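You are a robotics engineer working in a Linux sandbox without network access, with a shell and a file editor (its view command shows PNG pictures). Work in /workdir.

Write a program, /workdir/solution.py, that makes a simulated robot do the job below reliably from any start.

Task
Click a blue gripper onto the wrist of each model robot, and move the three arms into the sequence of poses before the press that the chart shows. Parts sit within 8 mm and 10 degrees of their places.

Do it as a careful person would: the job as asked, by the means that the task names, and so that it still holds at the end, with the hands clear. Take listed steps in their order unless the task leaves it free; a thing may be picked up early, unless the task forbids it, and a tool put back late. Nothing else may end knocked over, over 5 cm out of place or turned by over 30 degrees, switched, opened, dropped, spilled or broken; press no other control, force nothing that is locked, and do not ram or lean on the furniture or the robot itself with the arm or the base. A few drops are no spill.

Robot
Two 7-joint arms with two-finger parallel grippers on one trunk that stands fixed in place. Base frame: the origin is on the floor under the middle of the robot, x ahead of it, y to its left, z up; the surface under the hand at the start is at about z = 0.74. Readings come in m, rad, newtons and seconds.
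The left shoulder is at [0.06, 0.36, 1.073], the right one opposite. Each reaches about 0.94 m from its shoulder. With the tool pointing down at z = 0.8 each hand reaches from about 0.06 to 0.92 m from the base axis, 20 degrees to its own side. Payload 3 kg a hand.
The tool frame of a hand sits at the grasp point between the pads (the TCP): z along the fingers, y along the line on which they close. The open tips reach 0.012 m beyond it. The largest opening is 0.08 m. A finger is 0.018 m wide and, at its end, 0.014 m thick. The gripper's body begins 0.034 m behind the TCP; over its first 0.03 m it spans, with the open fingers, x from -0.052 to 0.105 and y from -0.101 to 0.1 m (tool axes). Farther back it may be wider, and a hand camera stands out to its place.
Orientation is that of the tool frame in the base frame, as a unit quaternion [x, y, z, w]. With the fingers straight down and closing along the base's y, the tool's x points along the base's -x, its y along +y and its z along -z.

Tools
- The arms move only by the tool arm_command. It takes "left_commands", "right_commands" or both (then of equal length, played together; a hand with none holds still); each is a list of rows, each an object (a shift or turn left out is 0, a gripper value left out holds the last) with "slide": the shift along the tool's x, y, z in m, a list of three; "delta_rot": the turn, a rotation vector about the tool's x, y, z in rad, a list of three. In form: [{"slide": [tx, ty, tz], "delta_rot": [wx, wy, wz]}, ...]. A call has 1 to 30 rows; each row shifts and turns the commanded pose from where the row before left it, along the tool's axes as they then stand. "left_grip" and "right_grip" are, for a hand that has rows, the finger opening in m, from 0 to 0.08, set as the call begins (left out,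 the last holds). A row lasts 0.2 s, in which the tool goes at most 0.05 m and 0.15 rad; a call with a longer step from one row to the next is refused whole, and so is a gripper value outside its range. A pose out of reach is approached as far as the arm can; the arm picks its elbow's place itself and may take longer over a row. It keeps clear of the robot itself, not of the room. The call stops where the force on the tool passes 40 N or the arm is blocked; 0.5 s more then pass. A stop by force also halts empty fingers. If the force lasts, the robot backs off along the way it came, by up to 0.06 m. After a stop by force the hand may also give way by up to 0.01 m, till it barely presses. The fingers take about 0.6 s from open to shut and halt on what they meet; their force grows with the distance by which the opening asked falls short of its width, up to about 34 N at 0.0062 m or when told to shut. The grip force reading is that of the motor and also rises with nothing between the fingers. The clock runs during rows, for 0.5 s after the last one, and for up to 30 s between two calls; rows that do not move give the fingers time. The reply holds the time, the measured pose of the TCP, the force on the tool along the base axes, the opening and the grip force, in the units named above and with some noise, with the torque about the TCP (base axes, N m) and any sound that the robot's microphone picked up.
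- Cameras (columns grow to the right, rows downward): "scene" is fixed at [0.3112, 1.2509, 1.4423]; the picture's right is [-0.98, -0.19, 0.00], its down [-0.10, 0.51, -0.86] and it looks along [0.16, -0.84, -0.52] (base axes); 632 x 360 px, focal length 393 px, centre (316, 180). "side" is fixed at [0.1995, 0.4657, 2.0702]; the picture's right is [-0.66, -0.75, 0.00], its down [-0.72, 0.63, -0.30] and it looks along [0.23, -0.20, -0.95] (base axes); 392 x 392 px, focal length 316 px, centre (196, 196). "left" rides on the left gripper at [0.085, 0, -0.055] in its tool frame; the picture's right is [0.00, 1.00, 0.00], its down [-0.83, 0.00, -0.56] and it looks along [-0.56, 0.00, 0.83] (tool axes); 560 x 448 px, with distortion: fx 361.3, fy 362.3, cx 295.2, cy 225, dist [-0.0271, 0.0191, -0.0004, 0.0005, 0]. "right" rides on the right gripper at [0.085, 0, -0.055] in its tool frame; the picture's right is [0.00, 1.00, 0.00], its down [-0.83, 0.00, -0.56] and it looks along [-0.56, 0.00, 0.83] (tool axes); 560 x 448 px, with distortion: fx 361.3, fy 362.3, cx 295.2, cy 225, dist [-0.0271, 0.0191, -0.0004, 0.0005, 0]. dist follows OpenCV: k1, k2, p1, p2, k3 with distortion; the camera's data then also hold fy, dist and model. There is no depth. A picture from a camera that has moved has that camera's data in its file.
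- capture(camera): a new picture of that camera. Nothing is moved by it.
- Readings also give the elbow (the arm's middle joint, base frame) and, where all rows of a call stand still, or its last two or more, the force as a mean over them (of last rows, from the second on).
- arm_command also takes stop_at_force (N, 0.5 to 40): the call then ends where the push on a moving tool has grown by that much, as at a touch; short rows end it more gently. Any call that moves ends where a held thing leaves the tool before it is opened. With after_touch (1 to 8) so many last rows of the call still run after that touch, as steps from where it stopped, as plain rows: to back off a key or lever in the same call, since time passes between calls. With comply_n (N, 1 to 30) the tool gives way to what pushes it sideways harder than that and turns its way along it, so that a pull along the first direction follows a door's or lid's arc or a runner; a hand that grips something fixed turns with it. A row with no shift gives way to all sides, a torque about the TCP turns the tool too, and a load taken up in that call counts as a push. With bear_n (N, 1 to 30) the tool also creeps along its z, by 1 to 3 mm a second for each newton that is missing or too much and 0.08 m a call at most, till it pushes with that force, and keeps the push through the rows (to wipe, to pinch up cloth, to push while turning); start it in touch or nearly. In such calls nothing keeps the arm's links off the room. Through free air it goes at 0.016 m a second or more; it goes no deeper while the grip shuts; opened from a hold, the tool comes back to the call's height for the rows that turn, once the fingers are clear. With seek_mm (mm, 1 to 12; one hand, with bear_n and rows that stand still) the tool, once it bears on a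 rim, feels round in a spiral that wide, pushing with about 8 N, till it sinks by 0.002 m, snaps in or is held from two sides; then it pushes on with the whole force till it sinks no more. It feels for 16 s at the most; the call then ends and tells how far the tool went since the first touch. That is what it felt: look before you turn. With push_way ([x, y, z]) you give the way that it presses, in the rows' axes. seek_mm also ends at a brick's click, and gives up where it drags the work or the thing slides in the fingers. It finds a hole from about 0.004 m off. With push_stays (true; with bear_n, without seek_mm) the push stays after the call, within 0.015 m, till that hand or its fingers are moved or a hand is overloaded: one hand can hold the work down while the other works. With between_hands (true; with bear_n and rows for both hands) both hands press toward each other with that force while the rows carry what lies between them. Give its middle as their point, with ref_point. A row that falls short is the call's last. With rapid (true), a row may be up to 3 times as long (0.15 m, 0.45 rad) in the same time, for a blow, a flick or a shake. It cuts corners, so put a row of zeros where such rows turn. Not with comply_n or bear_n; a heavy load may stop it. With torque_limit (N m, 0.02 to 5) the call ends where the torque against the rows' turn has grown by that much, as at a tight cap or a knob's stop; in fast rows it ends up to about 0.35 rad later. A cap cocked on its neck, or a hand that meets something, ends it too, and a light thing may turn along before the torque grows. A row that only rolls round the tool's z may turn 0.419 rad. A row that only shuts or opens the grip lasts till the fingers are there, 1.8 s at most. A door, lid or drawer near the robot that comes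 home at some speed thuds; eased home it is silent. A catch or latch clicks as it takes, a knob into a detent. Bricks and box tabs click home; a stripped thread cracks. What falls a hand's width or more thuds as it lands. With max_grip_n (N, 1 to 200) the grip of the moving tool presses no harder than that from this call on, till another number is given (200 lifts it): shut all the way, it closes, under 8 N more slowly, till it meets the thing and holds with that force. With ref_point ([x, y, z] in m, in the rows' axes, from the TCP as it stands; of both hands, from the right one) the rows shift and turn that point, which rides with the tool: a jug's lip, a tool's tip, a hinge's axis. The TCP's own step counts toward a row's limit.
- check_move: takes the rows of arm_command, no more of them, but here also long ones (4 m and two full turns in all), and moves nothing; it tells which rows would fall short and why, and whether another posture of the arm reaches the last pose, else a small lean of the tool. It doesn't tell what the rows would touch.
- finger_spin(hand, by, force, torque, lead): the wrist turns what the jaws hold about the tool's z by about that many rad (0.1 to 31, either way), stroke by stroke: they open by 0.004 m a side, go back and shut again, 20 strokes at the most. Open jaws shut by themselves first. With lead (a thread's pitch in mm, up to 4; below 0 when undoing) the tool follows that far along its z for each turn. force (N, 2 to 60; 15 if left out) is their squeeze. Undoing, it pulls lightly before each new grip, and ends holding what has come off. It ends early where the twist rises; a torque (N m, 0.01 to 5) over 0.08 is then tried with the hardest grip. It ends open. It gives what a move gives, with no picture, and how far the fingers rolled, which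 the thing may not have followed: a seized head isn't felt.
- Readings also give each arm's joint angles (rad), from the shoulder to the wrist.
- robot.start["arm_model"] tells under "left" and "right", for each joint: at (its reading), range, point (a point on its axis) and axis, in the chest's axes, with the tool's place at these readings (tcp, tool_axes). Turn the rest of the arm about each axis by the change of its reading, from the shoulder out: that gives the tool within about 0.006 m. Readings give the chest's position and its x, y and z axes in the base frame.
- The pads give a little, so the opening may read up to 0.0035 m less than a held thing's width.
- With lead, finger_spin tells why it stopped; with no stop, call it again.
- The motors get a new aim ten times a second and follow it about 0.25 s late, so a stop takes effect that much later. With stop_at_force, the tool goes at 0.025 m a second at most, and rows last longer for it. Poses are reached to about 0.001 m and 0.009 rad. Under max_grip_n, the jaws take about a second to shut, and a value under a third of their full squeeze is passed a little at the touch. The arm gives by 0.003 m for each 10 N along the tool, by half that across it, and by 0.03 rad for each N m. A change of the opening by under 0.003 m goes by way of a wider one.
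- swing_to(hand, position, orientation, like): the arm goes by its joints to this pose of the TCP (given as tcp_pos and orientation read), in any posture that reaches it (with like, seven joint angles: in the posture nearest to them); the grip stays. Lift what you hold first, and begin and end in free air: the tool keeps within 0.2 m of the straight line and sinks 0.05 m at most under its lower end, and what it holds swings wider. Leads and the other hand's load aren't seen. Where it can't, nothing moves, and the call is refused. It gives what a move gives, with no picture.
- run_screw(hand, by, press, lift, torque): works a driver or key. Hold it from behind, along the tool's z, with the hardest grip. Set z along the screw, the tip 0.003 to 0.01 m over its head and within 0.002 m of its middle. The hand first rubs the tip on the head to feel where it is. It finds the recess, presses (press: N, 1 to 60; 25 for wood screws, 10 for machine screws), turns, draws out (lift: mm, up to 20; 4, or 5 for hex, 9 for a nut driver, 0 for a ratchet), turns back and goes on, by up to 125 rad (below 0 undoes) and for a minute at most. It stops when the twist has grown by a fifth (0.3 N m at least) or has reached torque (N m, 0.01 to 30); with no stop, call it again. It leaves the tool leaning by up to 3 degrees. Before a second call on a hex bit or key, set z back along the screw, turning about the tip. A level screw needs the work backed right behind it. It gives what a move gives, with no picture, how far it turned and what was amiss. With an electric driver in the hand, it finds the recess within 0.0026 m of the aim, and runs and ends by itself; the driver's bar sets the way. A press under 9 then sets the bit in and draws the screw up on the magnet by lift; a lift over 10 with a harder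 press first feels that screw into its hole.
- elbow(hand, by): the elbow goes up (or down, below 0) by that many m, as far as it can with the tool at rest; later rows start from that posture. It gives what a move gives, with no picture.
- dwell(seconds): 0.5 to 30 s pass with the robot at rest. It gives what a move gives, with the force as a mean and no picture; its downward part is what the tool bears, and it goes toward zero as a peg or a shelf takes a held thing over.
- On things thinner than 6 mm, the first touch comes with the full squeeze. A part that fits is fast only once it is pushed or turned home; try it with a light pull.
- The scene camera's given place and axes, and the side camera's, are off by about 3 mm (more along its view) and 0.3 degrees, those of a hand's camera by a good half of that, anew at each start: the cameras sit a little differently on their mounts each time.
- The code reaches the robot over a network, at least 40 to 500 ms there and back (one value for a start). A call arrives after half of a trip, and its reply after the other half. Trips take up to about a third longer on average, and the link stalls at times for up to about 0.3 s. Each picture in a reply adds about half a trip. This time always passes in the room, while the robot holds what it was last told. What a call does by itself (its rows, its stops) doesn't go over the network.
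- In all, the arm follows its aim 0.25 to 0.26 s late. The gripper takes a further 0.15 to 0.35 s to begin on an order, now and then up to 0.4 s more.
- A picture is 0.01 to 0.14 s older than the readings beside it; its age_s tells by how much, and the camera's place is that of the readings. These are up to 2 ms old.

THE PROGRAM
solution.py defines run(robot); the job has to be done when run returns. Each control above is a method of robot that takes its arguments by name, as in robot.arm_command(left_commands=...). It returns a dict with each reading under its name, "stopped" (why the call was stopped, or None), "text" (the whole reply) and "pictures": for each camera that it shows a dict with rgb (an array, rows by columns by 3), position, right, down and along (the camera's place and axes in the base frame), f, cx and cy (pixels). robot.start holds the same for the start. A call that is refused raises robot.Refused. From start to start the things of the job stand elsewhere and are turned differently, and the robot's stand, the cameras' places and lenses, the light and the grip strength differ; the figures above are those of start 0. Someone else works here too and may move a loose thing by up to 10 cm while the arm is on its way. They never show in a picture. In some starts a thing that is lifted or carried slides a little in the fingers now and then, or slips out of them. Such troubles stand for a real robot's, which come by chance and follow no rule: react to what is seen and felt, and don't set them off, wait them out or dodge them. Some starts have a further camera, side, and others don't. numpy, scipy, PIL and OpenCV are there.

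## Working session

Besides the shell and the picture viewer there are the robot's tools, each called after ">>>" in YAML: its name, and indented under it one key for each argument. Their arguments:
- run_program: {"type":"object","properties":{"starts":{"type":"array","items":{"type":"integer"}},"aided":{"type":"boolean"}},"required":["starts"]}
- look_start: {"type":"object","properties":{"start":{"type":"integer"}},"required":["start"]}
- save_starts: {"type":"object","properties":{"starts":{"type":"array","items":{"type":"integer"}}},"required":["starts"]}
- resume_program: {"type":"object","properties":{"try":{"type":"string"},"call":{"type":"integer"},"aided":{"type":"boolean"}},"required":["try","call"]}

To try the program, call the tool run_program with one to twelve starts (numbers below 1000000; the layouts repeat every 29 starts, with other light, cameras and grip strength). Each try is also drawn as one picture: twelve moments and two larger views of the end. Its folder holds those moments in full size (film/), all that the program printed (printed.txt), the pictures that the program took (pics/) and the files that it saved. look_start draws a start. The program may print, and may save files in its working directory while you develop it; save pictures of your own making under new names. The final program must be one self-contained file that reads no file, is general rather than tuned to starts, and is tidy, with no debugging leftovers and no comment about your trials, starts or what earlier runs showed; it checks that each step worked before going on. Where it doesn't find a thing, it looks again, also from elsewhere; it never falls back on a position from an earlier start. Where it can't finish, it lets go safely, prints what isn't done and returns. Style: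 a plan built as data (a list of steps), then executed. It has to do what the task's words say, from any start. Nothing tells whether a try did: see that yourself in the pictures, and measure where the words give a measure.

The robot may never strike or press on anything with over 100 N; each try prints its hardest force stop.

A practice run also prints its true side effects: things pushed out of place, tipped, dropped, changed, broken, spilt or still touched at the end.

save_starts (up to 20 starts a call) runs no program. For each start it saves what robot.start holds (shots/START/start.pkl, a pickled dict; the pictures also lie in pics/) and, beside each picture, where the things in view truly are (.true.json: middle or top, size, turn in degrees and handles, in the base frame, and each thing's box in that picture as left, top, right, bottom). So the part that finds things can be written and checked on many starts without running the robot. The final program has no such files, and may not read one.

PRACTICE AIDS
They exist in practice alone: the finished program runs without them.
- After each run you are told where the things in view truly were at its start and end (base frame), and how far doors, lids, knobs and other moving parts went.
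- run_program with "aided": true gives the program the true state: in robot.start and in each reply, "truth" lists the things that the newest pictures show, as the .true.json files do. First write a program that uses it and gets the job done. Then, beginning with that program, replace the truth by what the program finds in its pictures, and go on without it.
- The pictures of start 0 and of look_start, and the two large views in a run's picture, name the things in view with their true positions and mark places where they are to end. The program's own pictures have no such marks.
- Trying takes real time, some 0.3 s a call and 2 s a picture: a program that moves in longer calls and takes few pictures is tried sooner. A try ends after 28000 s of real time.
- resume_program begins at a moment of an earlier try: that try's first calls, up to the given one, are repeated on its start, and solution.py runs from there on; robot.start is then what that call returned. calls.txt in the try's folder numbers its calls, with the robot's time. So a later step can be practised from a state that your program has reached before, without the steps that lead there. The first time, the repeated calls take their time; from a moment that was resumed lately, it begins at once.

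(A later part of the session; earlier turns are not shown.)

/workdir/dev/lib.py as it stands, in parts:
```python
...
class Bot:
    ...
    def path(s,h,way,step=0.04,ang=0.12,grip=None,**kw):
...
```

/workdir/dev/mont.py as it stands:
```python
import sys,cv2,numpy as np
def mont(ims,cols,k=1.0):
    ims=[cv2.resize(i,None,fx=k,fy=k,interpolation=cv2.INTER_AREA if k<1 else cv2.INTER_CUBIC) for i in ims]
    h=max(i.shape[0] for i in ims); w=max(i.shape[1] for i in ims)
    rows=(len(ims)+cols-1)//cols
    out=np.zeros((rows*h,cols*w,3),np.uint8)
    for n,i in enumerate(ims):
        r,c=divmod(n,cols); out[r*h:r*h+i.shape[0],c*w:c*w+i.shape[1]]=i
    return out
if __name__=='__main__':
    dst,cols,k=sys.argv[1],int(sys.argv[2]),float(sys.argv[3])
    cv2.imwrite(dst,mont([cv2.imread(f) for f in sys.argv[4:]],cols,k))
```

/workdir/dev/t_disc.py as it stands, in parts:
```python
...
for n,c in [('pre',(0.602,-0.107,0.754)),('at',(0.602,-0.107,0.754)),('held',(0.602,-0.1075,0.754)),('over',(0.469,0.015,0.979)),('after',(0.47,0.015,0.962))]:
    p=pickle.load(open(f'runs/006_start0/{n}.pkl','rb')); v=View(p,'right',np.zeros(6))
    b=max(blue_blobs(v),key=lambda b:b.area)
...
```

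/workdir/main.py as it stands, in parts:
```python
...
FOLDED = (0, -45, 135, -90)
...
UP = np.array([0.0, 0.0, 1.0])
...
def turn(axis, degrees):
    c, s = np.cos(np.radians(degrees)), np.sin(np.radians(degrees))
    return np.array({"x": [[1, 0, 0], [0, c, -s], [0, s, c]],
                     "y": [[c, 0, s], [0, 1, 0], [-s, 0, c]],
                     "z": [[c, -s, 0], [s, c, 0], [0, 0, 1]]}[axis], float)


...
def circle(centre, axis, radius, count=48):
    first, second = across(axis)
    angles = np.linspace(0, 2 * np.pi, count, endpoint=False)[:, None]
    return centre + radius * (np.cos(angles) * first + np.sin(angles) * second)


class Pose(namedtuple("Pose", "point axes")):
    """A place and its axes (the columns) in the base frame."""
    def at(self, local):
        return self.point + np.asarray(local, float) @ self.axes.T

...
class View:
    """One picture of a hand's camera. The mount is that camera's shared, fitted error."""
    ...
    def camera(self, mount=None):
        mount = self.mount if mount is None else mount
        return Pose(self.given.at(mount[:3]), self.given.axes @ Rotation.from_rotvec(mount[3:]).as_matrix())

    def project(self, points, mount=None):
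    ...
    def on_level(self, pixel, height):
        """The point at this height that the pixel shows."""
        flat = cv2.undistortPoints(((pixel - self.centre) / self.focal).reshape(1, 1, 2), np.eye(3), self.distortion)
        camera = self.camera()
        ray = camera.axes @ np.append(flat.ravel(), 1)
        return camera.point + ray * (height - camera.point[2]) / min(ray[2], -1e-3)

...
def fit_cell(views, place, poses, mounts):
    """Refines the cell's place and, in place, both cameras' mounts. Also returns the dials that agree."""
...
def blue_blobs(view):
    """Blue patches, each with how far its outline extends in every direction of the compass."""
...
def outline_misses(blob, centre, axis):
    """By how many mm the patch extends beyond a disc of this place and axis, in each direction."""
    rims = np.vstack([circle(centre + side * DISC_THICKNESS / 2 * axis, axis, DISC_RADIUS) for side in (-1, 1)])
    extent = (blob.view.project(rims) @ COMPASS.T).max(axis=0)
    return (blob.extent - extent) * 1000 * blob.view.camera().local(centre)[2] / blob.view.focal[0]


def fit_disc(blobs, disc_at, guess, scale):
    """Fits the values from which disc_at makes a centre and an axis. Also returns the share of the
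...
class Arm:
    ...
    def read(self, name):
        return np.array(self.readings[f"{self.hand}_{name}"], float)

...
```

>>> run_program:
  starts: [0]
  aided: true

```text
start 0: the program ran to its end; ended at 181 s after 147 calls; force stops 0; side effects: tm gripper c is still touched; picture: runs/011_start0/film.png
truly, at the start (base frame, m): blue model gripper middle [0.298, -0.175, 0.753], turned 158.0 degrees; blue model gripper middle [0.435, -0.143, 0.753], turned 18.0 degrees; blue model gripper middle [0.602, -0.107, 0.753], turned 20.0 degrees; middle model robot wrist middle [0.47, 0.215, 0.932], turned to -90.0 degrees (shut -90.0, open 90.0); right model robot wrist middle [0.47, 0.015, 0.932], turned to -90.0 degrees (shut -90.0, open 90.0); middle model robot forearm middle [0.395, 0.215, 0.923], turned to 135.0 degrees (shut 45.0, open 135.0); right model robot forearm middle [0.395, 0.015, 0.923], turned to 135.0 degrees (shut 45.0, open 135.0); middle model robot upper arm middle [0.421, 0.215, 0.867], turned to -45.0 degrees (shut -45.0, open 45.0); left model robot wrist middle [0.47, 0.415, 0.932], turned to -90.0 degrees (shut -90.0, open 90.0); brown sample box lid flap middle [0.44, -0.393, 0.741], turned to 0.0 degrees (shut 90.0, open 0.0); right model robot upper arm middle [0.421, 0.015, 0.867], turned to -45.0 degrees (shut -45.0, open 45.0); left model robot forearm middle [0.395, 0.415, 0.923], turned to 135.0 degrees (shut 45.0, open 135.0); brown sample box lid middle [0.44, -0.492, 0.741], turned to 0.0 degrees (shut 90.0, open 0.0); brown sample box right lid wing middle [0.534, -0.489, 0.741], turned to 0.0 degrees (shut 90.0, open 0.0); middle model robot turret middle [0.447, 0.215, 0.8], turned to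 -0.0 degrees (shut -90.0, open 90.0); brown sample box left lid wing middle [0.346, -0.489, 0.741], turned to 0.0 degrees (shut 90.0, open 0.0)
truly, at the end (base frame, m): blue model gripper middle [0.298, -0.175, 0.753], turned 158.0 degrees; blue model gripper middle [0.435, -0.143, 0.753], turned 18.0 degrees; blue model gripper middle [0.467, 0.404, 0.996], turned 30.0 degrees; left model robot wrist middle [0.471, 0.415, 0.932], turned to -90.0 degrees (shut -90.0, open 90.0); left model robot forearm middle [0.396, 0.415, 0.923], turned to 135.0 degrees (shut 45.0, open 135.0); left model robot upper arm middle [0.422, 0.415, 0.867], turned to -44.7 degrees (shut -45.0, open 45.0); left model robot turret middle [0.447, 0.415, 0.8], turned to -0.1 degrees (shut -90.0, open 90.0); middle model robot wrist middle [0.47, 0.215, 0.932], turned to -90.0 degrees (shut -90.0, open 90.0); middle model robot forearm middle [0.395, 0.215, 0.923], turned to 135.0 degrees (shut 45.0, open 135.0); middle model robot upper arm middle [0.421, 0.215, 0.867], turned to -45.0 degrees (shut -45.0, open 45.0); middle model robot turret middle [0.447, 0.215, 0.8], turned to -0.0 degrees (shut -90.0, open 90.0); pose chart middle [0.754, 0.615, 0.873], turned -98.0 degrees; right model robot forearm middle [0.395, 0.015, 0.923], turned to 135.0 degrees (shut 45.0, open 135.0); right model robot upper arm middle [0.421, 0.015, 0.867], turned to -45.0 degrees (shut -45.0, open 45.0); brown sample box left lid wing middle [0.346, -0.489, 0.741], turned to 0.0 degrees (shut 90.0, open 0.0); right model robot turret middle [0.447, 0.015, 0.8], turned to -0.0 degrees (shut -90.0, open 90.0)
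truly, parts that move: middle model robot wrist turns from -90 (shut) to 90 (open) degrees: -90 at the start, -90 to -90 on the way, -90 at the end; right model robot wrist turns from -90 (shut) to 90 (open) degrees: -90 at the start, -90 to -90 on the way, -90 at the end; middle model robot forearm turns from 45 (shut) to 135 (open) degrees: 135 at the start, 135 to 135 on the way, 135 at the end; right model robot forearm turns from 45 (shut) to 135 (open) degrees: 135 at the start, 135 to 135 on the way, 135 at the end; middle model robot upper arm turns from -45 (shut) to 45 (open) degrees: -45 at the start, -45 to -45 on the way, -45 at the end; left model robot wrist turns from -90 (shut) to 90 (open) degrees: -90 at the start, -90 to -88.5 on the way, -90 at the end; brown sample box lid flap turns from 90 (shut) to 0 (open) degrees: 0 at the start, 0 to 0 on the way, 0 at the end; right model robot upper arm turns from -45 (shut) to 45 (open) degrees: -45 at the start, -45 to -45 on the way, -45 at the end
Gripper for A: the gripper did not click home.
Gripper for A: the gripper did not click home.
Gripper for A: the gripper did not click home.
Gripper for A: the gripper did not click home.
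Gripper for A: the gripper did not click home.
Gripper for A: the gripper did not click home.
Gripper for A: the gripper did not click home.
Gripper for A: the gripper did not click home.
Stopped: the gripper could not be fitted. Not done: click a blue gripper onto model A; click a blue gripper onto model B; click a blue gripper onto model C; move model A by its elbow to (90, -45, 135, -90); move model A by its gripper to (90, -45, 135, -45); move model A by its gripper to (90, -45, 135, 0); move model A by its elbow to (90, 0, 135, 0); move model A by its elbow to (90, 45, 135, 0); move model B by its gripper to (0, -45, 90, 0); move model B by its gripper to (0, -45, 45, 90); move model B by its wrist to (0, -45, 90, 90); move model B by its elbow to (0, 0, 90, 90); move model C by its elbow to (-90, -45, 135, -90); move model C by its gripper to (-90, -45, 90, -90); check model A against the chart; check model B against the chart; check model C against the chart.
Not done: move the hands clear (the held gripper can't be brought to its place).
```

```bash
cd /workdir; cut -c1-260 runs/011_start0/log.txt | head -50; ls runs/011_start0/pics | head -40 | tr '\n' ' '
```

```text
[32 t44] cell [0.4503 0.2153 0.    ] yaw 0.15 loose [array([ 0.4362, -0.1433,  0.754 ]), array([ 0.2986, -0.1751,  0.754 ]), array([ 0.604 , -0.1064,  0.754 ])] [('left', array([ 1.4, -2. , -0.9, -1.9, -1.3, -0.1])), ('right', array([-1.3, -0.1,  1.9,  1.5, -1
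[39 t56] see pic 9 ['est-true [0.1 1.6 1. ] tilt 0']
[41 t59] see pic 10 ['est-true [0.2 2.3 1. ] tilt 0']
[48 t68]    left 1 rows [ 0.6023 -0.1045  0.7548] F [-0.6  0.1 -0.2] o 0.0383  
[49 t70] picked left
[50 t70] in hand pic 11 left [-9.5  0.   7.6] tilt 10.5 est-true [ 3.3 11.8 -5.6] tilt 1
[58 t82] in hand pic 12 left [-8.5  0.   6.8] tilt 9.7 est-true [ 2.5 10.4 -6.9] tilt 10
[61 t84] in hand pic 13 left [-9.2  0.   7.1] tilt 10.5 est-true [ 3.2 10.9 -7.1] tilt 10
[65 t90]    left 10 rows [0.4677 0.4083 0.9727] F [-1.   0.6  1.3] o 0.0382 stopped in row 10 (left hand): the force on the tool changed by as much as was asked; the commanded pose now lies on the row's line, as far along as the tool got ["stopped in row 10 (l
[65 t90] TROUBLE in click_on the gripper did not click home
[66 t91]    left 1 rows [0.4665 0.4081 0.9727] F [-0.4 -0.1  1.1] o 0.0382  
[68 t93] in hand pic 14 left [-8.5  0.   6.4] tilt 9.9 est-true [ 2.8 10.3 -6.1] tilt 9
[74 t97] in hand pic 15 left [-8.5  0.   6.9] tilt 10.9 est-true [ 2.6 10.3 -7.2] tilt 9
[78 t104]    left 10 rows [0.4694 0.4071 0.9726] F [-0.5 -0.3  1.5] o 0.0382 stopped in row 10 (left hand): the force on the tool changed by as much as was asked; the commanded pose now lies on the row's line, as far along as the tool got ["stopped in row 10 (
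[78 t104] TROUBLE in click_on the gripper did not click home
[79 t105]    left 1 rows [0.4683 0.408  0.9724] F [ 0.  -0.9 -0.9] o 0.0382  
[81 t107] in hand pic 16 left [-8.4  0.   6.6] tilt 11.9 est-true [ 3.3  9.9 -7. ] tilt 8
[87 t111] in hand pic 17 left [-8.   0.   6.5] tilt 11.4 est-true [ 3.2  9.3 -6.9] tilt 10
[91 t118]    left 10 rows [0.4692 0.4089 0.9726] F [0.3 0.5 1.6] o 0.0382 stopped in row 10 (left hand): the force on the tool changed by as much as was asked; the commanded pose now lies on the row's line, as far along as the tool got ["stopped in row 10 (lef
[91 t118] TROUBLE in click_on the gripper did not click home
[92 t119]    left 1 rows [0.4679 0.4096 0.9727] F [-0.7 -0.1  1.4] o 0.0382  
[94 t121] in hand pic 18 left [-7.8  0.   6.4] tilt 11.3 est-true [ 2.6  9.  -6.9] tilt 10
[100 t125] in hand pic 19 left [-8.2  0.   6.3] tilt 11.4 est-true [ 2.4  9.1 -6.9] tilt 10
[104 t132]    left 10 rows [0.4683 0.4097 0.9727] F [ 0.3 -0.4  1.1] o 0.0382 stopped in row 10 (left hand): the force on the tool changed by as much as was asked; the commanded pose now lies on the row's line, as far along as the tool got ["stopped in row 10 
[104 t132] TROUBLE in click_on the gripper did not click home
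[105 t132]    left 1 rows [0.4682 0.4096 0.9727] F [-0.7  0.9  1.8] o 0.0382  
[107 t134] in hand pic 20 left [-9.5  0.   7. ] tilt 11.9 est-true [ 3.1 10.8 -8. ] tilt 10
[113 t139] in hand pic 21 left [-10.   0.   7.] tilt 12.4 est-true [ 2.7 10.5 -8.4] tilt 10
[116 t145]    left 10 rows [0.4686 0.4072 0.9724] F [1.2 0.9 2.3] o 0.0374 stopped in row 10 (left hand): the force on the tool changed by as much as was asked; the commanded pose now lies on the row's line, as far along as the tool got ["stopped in row 10 (le
[116 t145] TROUBLE in click_on the gripper did not click home
[117 t145]    left 1 rows [0.4685 0.4072 0.9724] F [0.3 0.5 1.7] o 0.0374  
[119 t147] in hand pic 22 left [-9.6  0.   6.8] tilt 12.0 est-true [ 2.5 10.8 -8. ] tilt 11
[123 t150] in hand pic 23 left [-9.7  0.   7.1] tilt 12.0 est-true [ 2.6 10.6 -8.4] tilt 11
[127 t156]    left 10 rows [0.4691 0.4082 0.9724] F [0.1 0.6 1.2] o 0.0374 stopped in row 10 (left hand): the force on the tool changed by as much as was asked; the commanded pose now lies on the row's line, as far along as the tool got ["stopped in row 10 (le
[127 t156] TROUBLE in click_on the gripper did not click home
[128 t157]    left 1 rows [0.4683 0.4081 0.9726] F [-0.9  0.   1.1] o 0.0374  
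[130 t159] in hand pic 24 left [-9.8  0.   7. ] tilt 12.2 est-true [ 2.5 10.3 -8.5] tilt 11
[132 t163]    left 10 rows [0.4704 0.407  0.9721] F [-0.8 -2.4 13.3] o 0.0374  
[132 t163] TROUBLE in click_on the gripper did not click home
[133 t164]    left 1 rows [0.4705 0.4071 0.972 ] F [ 0.1 -1.2 12.1] o 0.0374  
[135 t166] in hand pic 25 left [-9.4  0.   6.9] tilt 11.6 est-true [ 3.3  9.8 -7.4] tilt 11
[141 t171] in hand pic 26 left [-9.9  0.   7.3] tilt 12.7 est-true [ 2.8 11.2 -8.3] tilt 10
[144 t176]    left 10 rows [0.4695 0.4079 0.972 ] F [-1.2  1.   8. ] o 0.0374  
[144 t176] TROUBLE in click_on the gripper did not click home
[145 t177]    left 1 rows [0.4696 0.4077 0.972 ] F [-0.5  1.3  9.2] o 0.0374  
[147 t179] in hand pic 27 left [-9.5  0.   6.8] tilt 11.6 est-true [ 3.2 11.  -7.3] tilt 10
[147 t179] TROUBLE in put_down the held gripper can't be brought to its place
[147 t179] end cpu 15
000_left.json 000_left.png 000_right.json 000_right.png 000_scene.json 000_scene.png 000_side.json 000_side.png 006_left.json 006_left.png 012_right.json 012_right.png 016_right.json 016_right.png 020_right.json 020_right.png 023_right.json 023_right.png 032_left.json 032_left.png 035_left.json 035_left.png 039_left.json 039_left.png 048_left.json 048_left.png 050_left.json 050_left.png 061_left.json 061_left.png 071_left.json 071_left.png 074_left.json 074_left.png 083_left.json 083_left.png 090_left.json 090_left.png 098_left.json 098_left.png 
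```

```bash
cd /workdir; cat > dev/pics.py <<'E'
import json,glob,cv2,numpy as np,sys
sys.path.insert(0,'/workdir')
def load(run,k):
    """k-th capture of a run (1-based)"""
    fs=[f for f in sorted(glob.glob(f'/workdir/runs/{run}/pics/*.png')) if not f.split('/')[-1].startswith('000')]
    f=fs[k-1]; j=json.load(open(f[:-3]+'json')); j['rgb']=cv2.imread(f)[...,::-1].copy(); j['hand']='left' if 'left' in f.split('/')[-1] else 'right'
    return j
E
cat runs/011_start0/pics/050_left.json | tr -d ' \n' | cut -c1-600; echo; python3 - <<'E'
import sys; sys.path.insert(0,'dev')
from pics import *; from main import *; from mont import mont
ims=[]
for k in (10,11,12,14):
    p=load('011_start0',k); v=View(p,'left',np.zeros(6))
    im=p['rgb'][...,::-1].copy(); m=im.copy(); m[v.blue]=(255,255,0)
    ims+= [np.clip(im[180:448,120:470]*1.8,0,255).astype(np.uint8),m[180:448,120:470]]
cv2.imwrite('v/a.png',mont(ims,4,1.1))
E
```

```text
{"position":[0.5796,-0.1877,0.8404],"right":[-0.9651,0.2619,0.0009],"down":[0.2165,0.7957,0.5656],"along":[0.1474,0.5461,-0.8246],"f":361.3,"cx":295.2,"cy":225.0,"fy":362.3,"dist":[-0.0271,0.0191,-0.0004,0.0005,0],"model":"radial","age_s":0.05}
```

View /workdir/v/a.png

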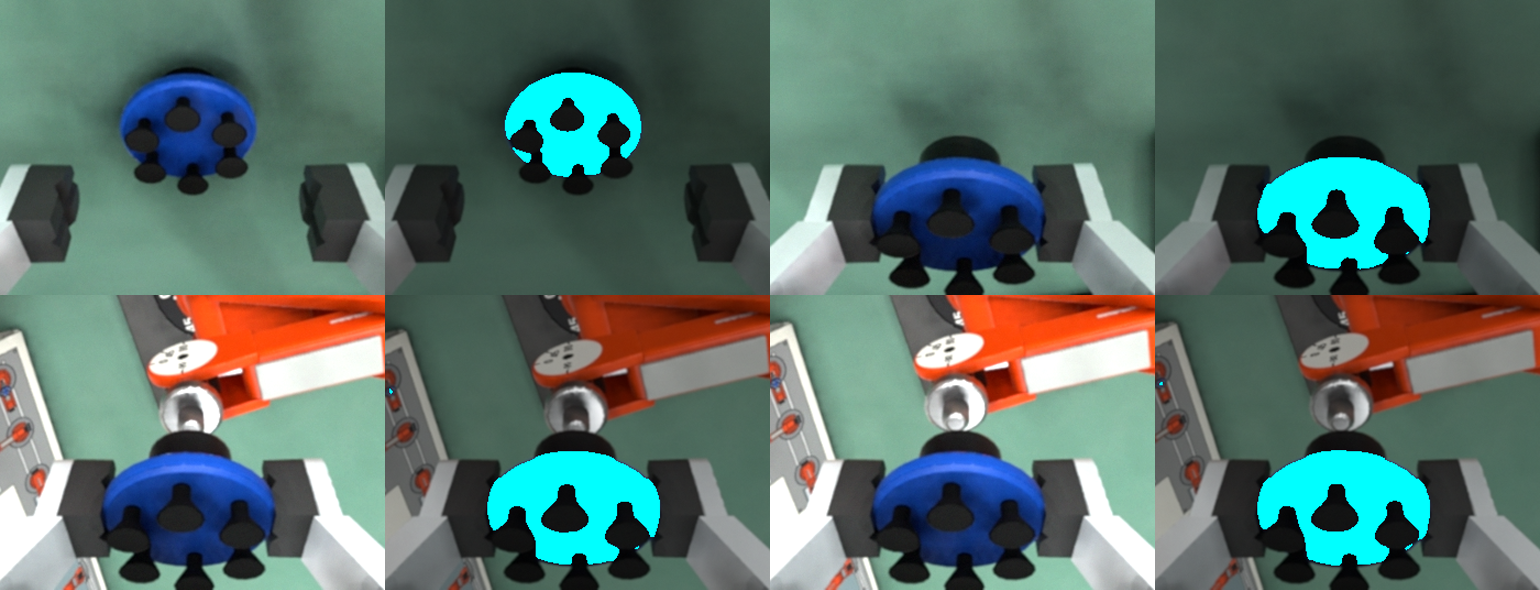

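```bash
cd /workdir; cat > dev/t_geo.py <<'E'
import sys,pickle,time; sys.path.insert(0,'.'); sys.path.insert(0,'dev')
import main as M
from main import *
from pics import load
np.set_printoptions(precision=2,suppress=True,linewidth=200)
poses={n:FOLDED for n in 'ABC'}; OBS=[]
def add(V,G):
    for v in V:
        for b in blue_blobs(v):
            p=v.on_level(b.middle,0.754); g=G[np.argmin(np.linalg.norm(G[:,:2]-p[:2],axis=1))]
            x,ok=fit_disc([b],lambda x:(np.append(x,0.754),UP),p[:2],0.001)
            if ok>0.85 and np.linalg.norm(x-g[:2])<0.006: OBS.append((b,g))
for s in (1,4,35,1011):
    d=pickle.load(open(f'runs/010_start{s}/survey.pkl','rb'))
    mounts={'left':np.zeros(6),'right':np.zeros(6)}
    V={n:View(d[n],h,mounts[h]) for n,h in [('ov_l','left'),('ov_r','right'),('l0','left'),('l1','left'),('l2','left'),('r0','right'),('r1','right'),('r2','right')]}
    cell,S=fit_cell(list(V.values()),np.r_[d['B'][:2],0],poses,mounts)
    add(V.values(),np.array([t['centre'] for n in V for t in d[n]['truth'] if 'gripper' in t['name']]))
mounts={'left':np.zeros(6),'right':np.zeros(6)}
P=[load('011_start0',k) for k in range(1,12)]; V=[View(p,p['hand'],mounts[p['hand']]) for p in P]
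cell,S=fit_cell(V[:8],np.r_[0.45,0.215,0],poses,mounts); print(mounts)
add(V[:10],np.array([[0.298, -0.175, 0.753],[0.435, -0.143, 0.753],[0.602, -0.107, 0.753]]))
print(len(OBS))
def res(v):
    M.DISC_RADIUS,M.DISC_THICKNESS=v[0]/1000,v[1]/1000; out=[]
    for b,g in OBS:
        m=outline_misses(b,np.array([g[0],g[1],0.74+v[2]/1000]),UP); out.append(np.where(m>0,m,m/np.sqrt(1+np.abs(m)/0.5)))
    return np.concatenate(out)
r=least_squares(res,[20,4,14],loss='soft_l1'); print(r.x,r.fun.std())
res(r.x)
for b,g in OBS[-12:]:
    c=np.array([g[0],g[1],0.74+r.x[2]/1000]); x,ok=fit_disc([b],lambda x:(x,UP),c,0.001); x2,ok=fit_disc([b],lambda x:(np.append(x,c[2]),UP),c[:2],0.001); print(b.view.hand,'d%.2f'%np.linalg.norm(b.view.camera().point-c),(x-c)*1000,(x2-c[:2])*1000,ok)
im=cv2.resize(P[10]['rgb'][290:448,190:400,::-1],None,fx=5,fy=5,interpolation=cv2.INTER_CUBIC)
im2=cv2.resize(P[9]['rgb'][225:383,190:400,::-1],None,fx=5,fy=5,interpolation=cv2.INTER_CUBIC)
cv2.imwrite('v/a.png',np.clip(np.hstack([im,im2])*2.2,0,255).astype(np.uint8)[:,:][::1][:, :2100])
E
python3 dev/t_geo.py; python3 -c "
import cv2; im=cv2.imread('v/a.png'); cv2.imwrite('v/a.png',cv2.resize(im,None,fx=.75,fy=.75,interpolation=cv2.INTER_AREA))"
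```

```text
{'left': array([ 0., -0., -0., -0., -0., -0.]), 'right': array([-0., -0.,  0.,  0., -0.,  0.])}
47
[20.93  1.86 15.13] 0.6066333688452582
right d0.47 [ -6.77  -1.31 -12.25] [0.02 1.15] 0.78125
left d0.78 [-0.45  4.24  5.17] [ 1.69 -0.07] 0.78125
right d0.57 [ 0.67 -0.15 -6.95] [1.33 0.17] 1.0
right d0.58 [ 2.52  0.06 -6.41] [ 1.59 -0.02] 1.0
right d0.62 [ 5.47  0.81 -9.57] [1.34 0.12] 0.90625
right d0.42 [ 3.72 -1.22 -8.04] [ 2.5  -0.11] 0.96875
right d0.47 [ 6.37 -0.36 -6.97] [ 2.45 -0.02] 0.9375
right d0.44 [ 5.09  1.87 -8.42] [1.74 0.76] 0.9375
right d0.43 [-0.71 -1.8  -8.51] [ 1.04 -0.05] 0.875
right d0.48 [-4.12 -2.37 -9.4 ] [1.  0.3] 0.9375
left d0.16 [ 0.41  2.92 -2.85] [-0.02  1.41] 0.96875
left d0.12 [ 0.3   2.52 -0.97] [0.07 1.66] 0.9375
```

View /workdir/v/a.png

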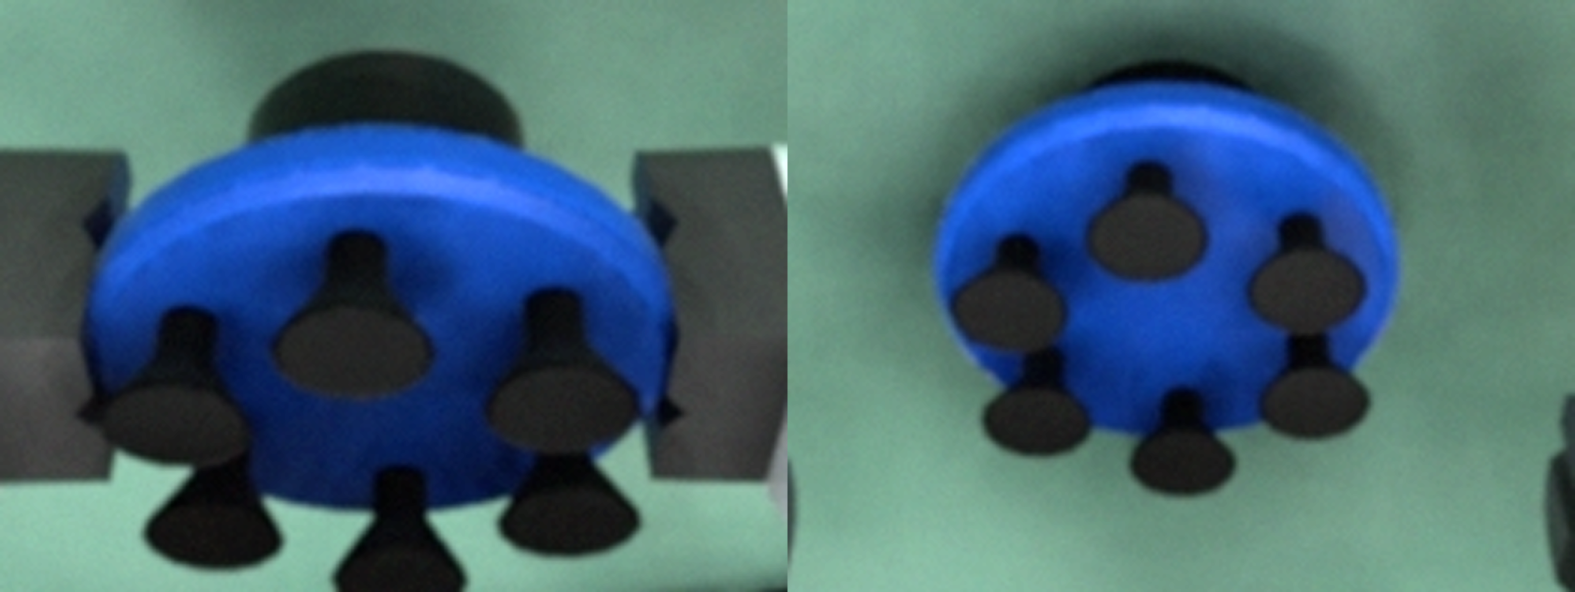

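```bash
cd /workdir; cat > dev/t_shape.py <<'E'
import sys,pickle,time; sys.path.insert(0,'.'); sys.path.insert(0,'dev')
import main as M
from main import *
from pics import load
from mont import mont
np.set_printoptions(precision=2,suppress=True,linewidth=200)
def edge_points(view):
    b=max(blue_blobs(view),key=lambda b:b.area)
    x0,y0=np.maximum((b.middle-110).astype(int),0); w=np.s_[y0:y0+220,x0:x0+220]
    fine=cv2.resize(view.blueness[w],None,fx=4,fy=4,interpolation=cv2.INTER_LINEAR)
    m=(fine>0.3*np.median(view.blueness[w][view.blue[w]])).astype(np.uint8)
    C=[c for c in cv2.findContours(m,cv2.RETR_LIST,cv2.CHAIN_APPROX_NONE)[0] if len(c)>60]
    P=(np.vstack(C)[:,0]+.5)/4-.5+(x0,y0); return P[::max(1,len(P)//300)]
RING=circle(np.zeros(3),UP,1,32); N=circle(np.zeros(3),UP,1,48)[:,:2]
def shapes(d):
    lo,hi,bev,ring,lip,lipr,stemr,neck,lipt=d/1000
    def solid(c,*prof): return np.vstack([RING*r+(c[0],c[1],z) for z,r in prof])
    disc=solid((0,0),(lo,0.02-bev),(lo+bev,0.02),(hi-bev,0.02),(hi,0.02-bev))
    cups=[]
    for c in circle(np.zeros(3),UP,ring,6): cups+=[solid(c,(hi,stemr),(neck,stemr),(neck,stemr)),solid(c,(neck,stemr),(lip-lipt,lipr),(lip,lipr))]
    return disc,np.array(cups)
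def sdf(v,P,pose,d,bias):
    disc,cups=shapes(d); PN=P@N.T
    a=(PN-(v.project(pose.at(disc))@N.T).max(0)).max(-1)
    b=(PN[None]-(v.project(pose.at(cups))@N.T).max(1)[:,None]).max(-1).min(0)
    return np.maximum(a-bias[0],-b-bias[1])
D=[]
m=np.zeros(6)
for k,c in ((9,(0.602,-0.107,0.754)),(10,(0.602,-0.107,0.754)),(11,(0.602,-0.1045,0.794))):
    p=load('011_start0',k); D.append((View(p,'left',m),np.array(c),p))
for n,c in [('pre',(0.602,-0.107,0.754)),('at',(0.602,-0.107,0.754)),('over',(0.469,0.015,0.979)),('after',(0.47,0.015,0.962))]:
    p=pickle.load(open(f'runs/006_start0/{n}.pkl','rb')); D.append((View(p,'right',m),np.array(c),p))
PTS=[edge_points(v) for v,c,p in D]
d0=np.array([-2,3,0.7,14.5,12,4.5,1.5,7.5,0.3])
def pose(c,x): return Pose(c+x[:3]/1000,Rotation.from_rotvec(np.radians([x[3],x[4],0])).as_matrix()@turn('z',x[5]))
X=[]
for (v,c,p),P in zip(D,PTS):
    rs=[least_squares(lambda x:np.r_[sdf(v,P,pose(c,x),d0,(0,0)),x[3:5]],[0,0,0,0,0,s],loss='soft_l1',max_nfev=25) for s in (0,15,30,45)]
    r=min(rs,key=lambda r:r.cost); X.append(r.x); print(r.x,r.cost/len(P))
def res(z):
    d=z[:9].copy(); out=[[ (d[4]-12)*30]]
    for i,((v,c,p),P) in enumerate(zip(D,PTS)):
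        x=z[11+6*i:17+6*i]; out+=[sdf(v,P,pose(c,x),d,z[9:11]),x[3:5]]
    return np.concatenate(out)
r=least_squares(res,np.r_[d0,0,0,np.ravel(X)],loss='cauchy',f_scale=0.7,max_nfev=25); print('lo,hi,bev,ring,lip,lipr,stemr,neck,lipt',r.x[:9],'bias',r.x[9:11],np.median(np.abs(r.fun))); print(r.x[11:].reshape(-1,6))
ims=[]
for i,((v,c,p),P) in enumerate(zip(D,PTS)):
    if i not in (1,2,5): continue
    im=np.clip(cv2.resize(p['rgb'][...,::-1],None,fx=3,fy=3,interpolation=cv2.INTER_CUBIC)*1.8,0,255).astype(np.uint8)
    disc,cups=shapes(r.x[:9]); po=pose(c,r.x[11+6*i:17+6*i])
    for s in [disc,*cups]: cv2.polylines(im,[cv2.convexHull(((v.project(po.at(s))+.5)*3).astype(np.int32))],True,(0,255,255),1)
    mm=(P.mean(0)*3).astype(int); ims.append(im[mm[1]-170:mm[1]-170+350,mm[0]-260:mm[0]+260])
cv2.imwrite('v/a.png',mont(ims,3,1))
E
time python3 dev/t_shape.py
```

```text
[ 1.85  3.92 -1.55  0.94 -0.33 50.55] 0.3947372171860807
[ 2.25  4.97 -1.36  1.63  0.02 50.4 ] 0.5819856342909887
[ 0.94  3.4  -0.64  1.14  1.01 -8.27] 0.9566559497158957
[ 3.84  1.3  -0.25 -0.01 -1.45 -9.69] 0.5520181793763798
[ 3.77  1.47  1.04  0.16 -0.99 50.74] 0.7886129322756077
[ 3.46  1.41  0.99 -1.14 -1.58 -8.91] 0.9201592802080988
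[ 3.88  2.23 -0.17  0.53 -1.62 49.62] 0.5629930903709492
lo,hi,bev,ring,lip,lipr,stemr,neck,lipt [-1.15  5.08  2.14 13.77 12.    5.02  2.27  7.63 -0.27] bias [1.34 1.59] 0.2982546366165404
[[ 1.92  4.2  -3.09  0.64 -0.25 50.46]
 [ 1.94  3.69 -1.29  0.31 -0.13 50.6 ]
 [ 0.53  1.11 -0.65 -0.9   0.91 -8.98]
 [ 2.54  1.3  -0.24 -0.31 -0.33 -9.63]
 [ 1.85  1.45  0.79 -0.08  0.6  50.32]
 [ 1.58  1.3   0.65 -0.91 -0.1  -9.98]
 [ 2.58  2.22 -0.2   0.25 -0.61 49.92]]
real	0m11.327s
user	0m12.780s
sys	0m0.280s
```

View /workdir/v/a.png

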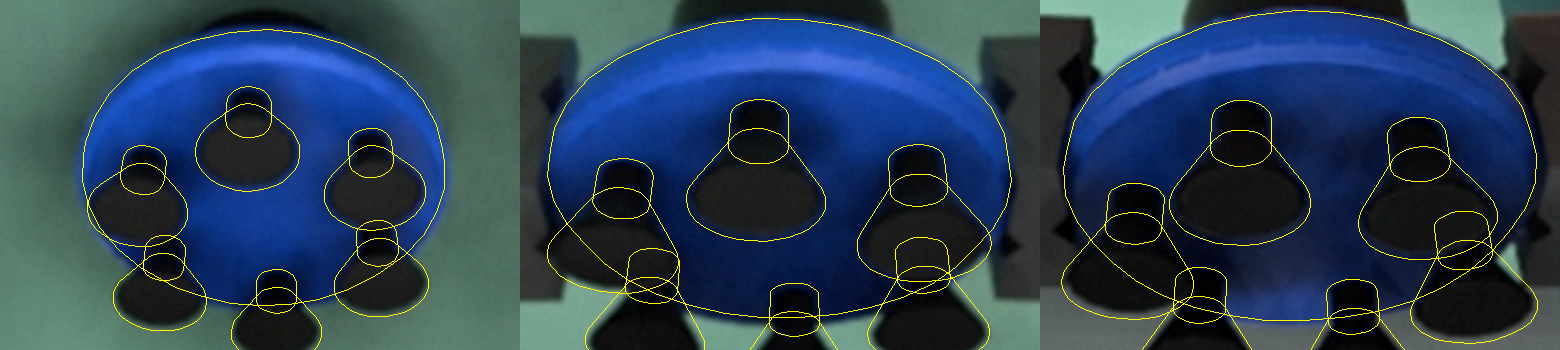

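```bash
cd /workdir; python3 - <<'E'
s=open('dev/t_shape.py').read()
i=s.index('D=[]'); j=s.index('ims=[]')
s=s[:i]+'''D=[]
mounts={'left':np.zeros(6),'right':np.zeros(6)}
PP=[load('011_start0',k) for k in range(1,9)]; V=[View(p,p['hand'],mounts[p['hand']]) for p in PP]
cell,S=fit_cell(V,np.r_[0.45,0.215,0],{n:FOLDED for n in 'ABC'},mounts); print({h:m*1000 for h,m in mounts.items()})
for k,c in ((9,(0.602,-0.107,0.754)),(10,(0.602,-0.107,0.754)),(11,(0.602,-0.1047,0.794))):
    p=load('011_start0',k); D.append((View(p,'left',mounts['left']),np.array(c),p))
for n,c in [('pre',(0.602,-0.107,0.754)),('at',(0.602,-0.107,0.754)),('over',(0.469,0.015,0.979)),('after',(0.47,0.015,0.962))]:
    p=pickle.load(open(f'runs/006_start0/{n}.pkl','rb')); D.append((View(p,'right',mounts['right']),np.array(c),p))
PTS=[edge_points(v) for v,c,p in D]
d0=np.array([-0.5,5,1,13.8,12,4.6,1.8,7.5,0.3])
def pose(c,x): return Pose(c+x[:3]/1000,Rotation.from_rotvec(np.radians([x[3],x[4],0])).as_matrix()@turn('z',x[5]))
X=[[0,0,0,0,0,50]]*len(D)
W=[1,1,0,1,1,0,1]
def res(z):
    d=z[:9].copy(); out=[]
    for i,((v,c,p),P) in enumerate(zip(D,PTS)):
        x=z[11+6*i:17+6*i]; f=sdf(v,P,pose(c,x),d,z[9:11]); out+=[f/np.sqrt(1+np.abs(f)/0.7),x[3:5]*(1+3*W[i]),x[:3]*W[i]*np.array([3,3,3])]
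    return np.concatenate(out)
X=np.array(X,float); X[2,5]=-9; X[[3,5],5]=-9.7
r=least_squares(res,np.r_[d0,0,0,np.ravel(X)],max_nfev=30); print('lo,hi,bev,ring,lip,lipr,stemr,neck,lipt',r.x[:9],'bias',r.x[9:11],np.median(np.abs(r.fun))); print(r.x[11:].reshape(-1,6))
'''+s[j:]
open('dev/t_shape.py','w').write(s)
E
python3 dev/t_shape.py
```

```text
{'left': array([ 1.37, -1.98, -0.89, -1.88, -1.29, -0.12]), 'right': array([-1.35, -0.06,  1.89,  1.54, -1.61,  0.61])}
lo,hi,bev,ring,lip,lipr,stemr,neck,lipt [-0.19  5.74  1.84 13.39 12.79  4.89  2.25  8.46  0.47] bias [-0.47  1.7 ] 0.2695399172378627
[[ -0.42  -0.21   0.39   0.23  -0.14  50.42]
 [ -0.42  -0.22   0.09   0.28  -0.14  50.52]
 [ -1.78  -2.34  -0.22  -0.52   0.79  -8.93]
 [  0.73  -0.25  -0.08  -0.15  -0.05  -9.73]
 [  0.71  -0.11  -0.33  -0.07   0.42  50.25]
 [  0.52  -0.25  -0.55  -0.86  -0.04 -10.04]
 [  0.69   0.54  -0.08   0.06  -0.14  49.76]]
```

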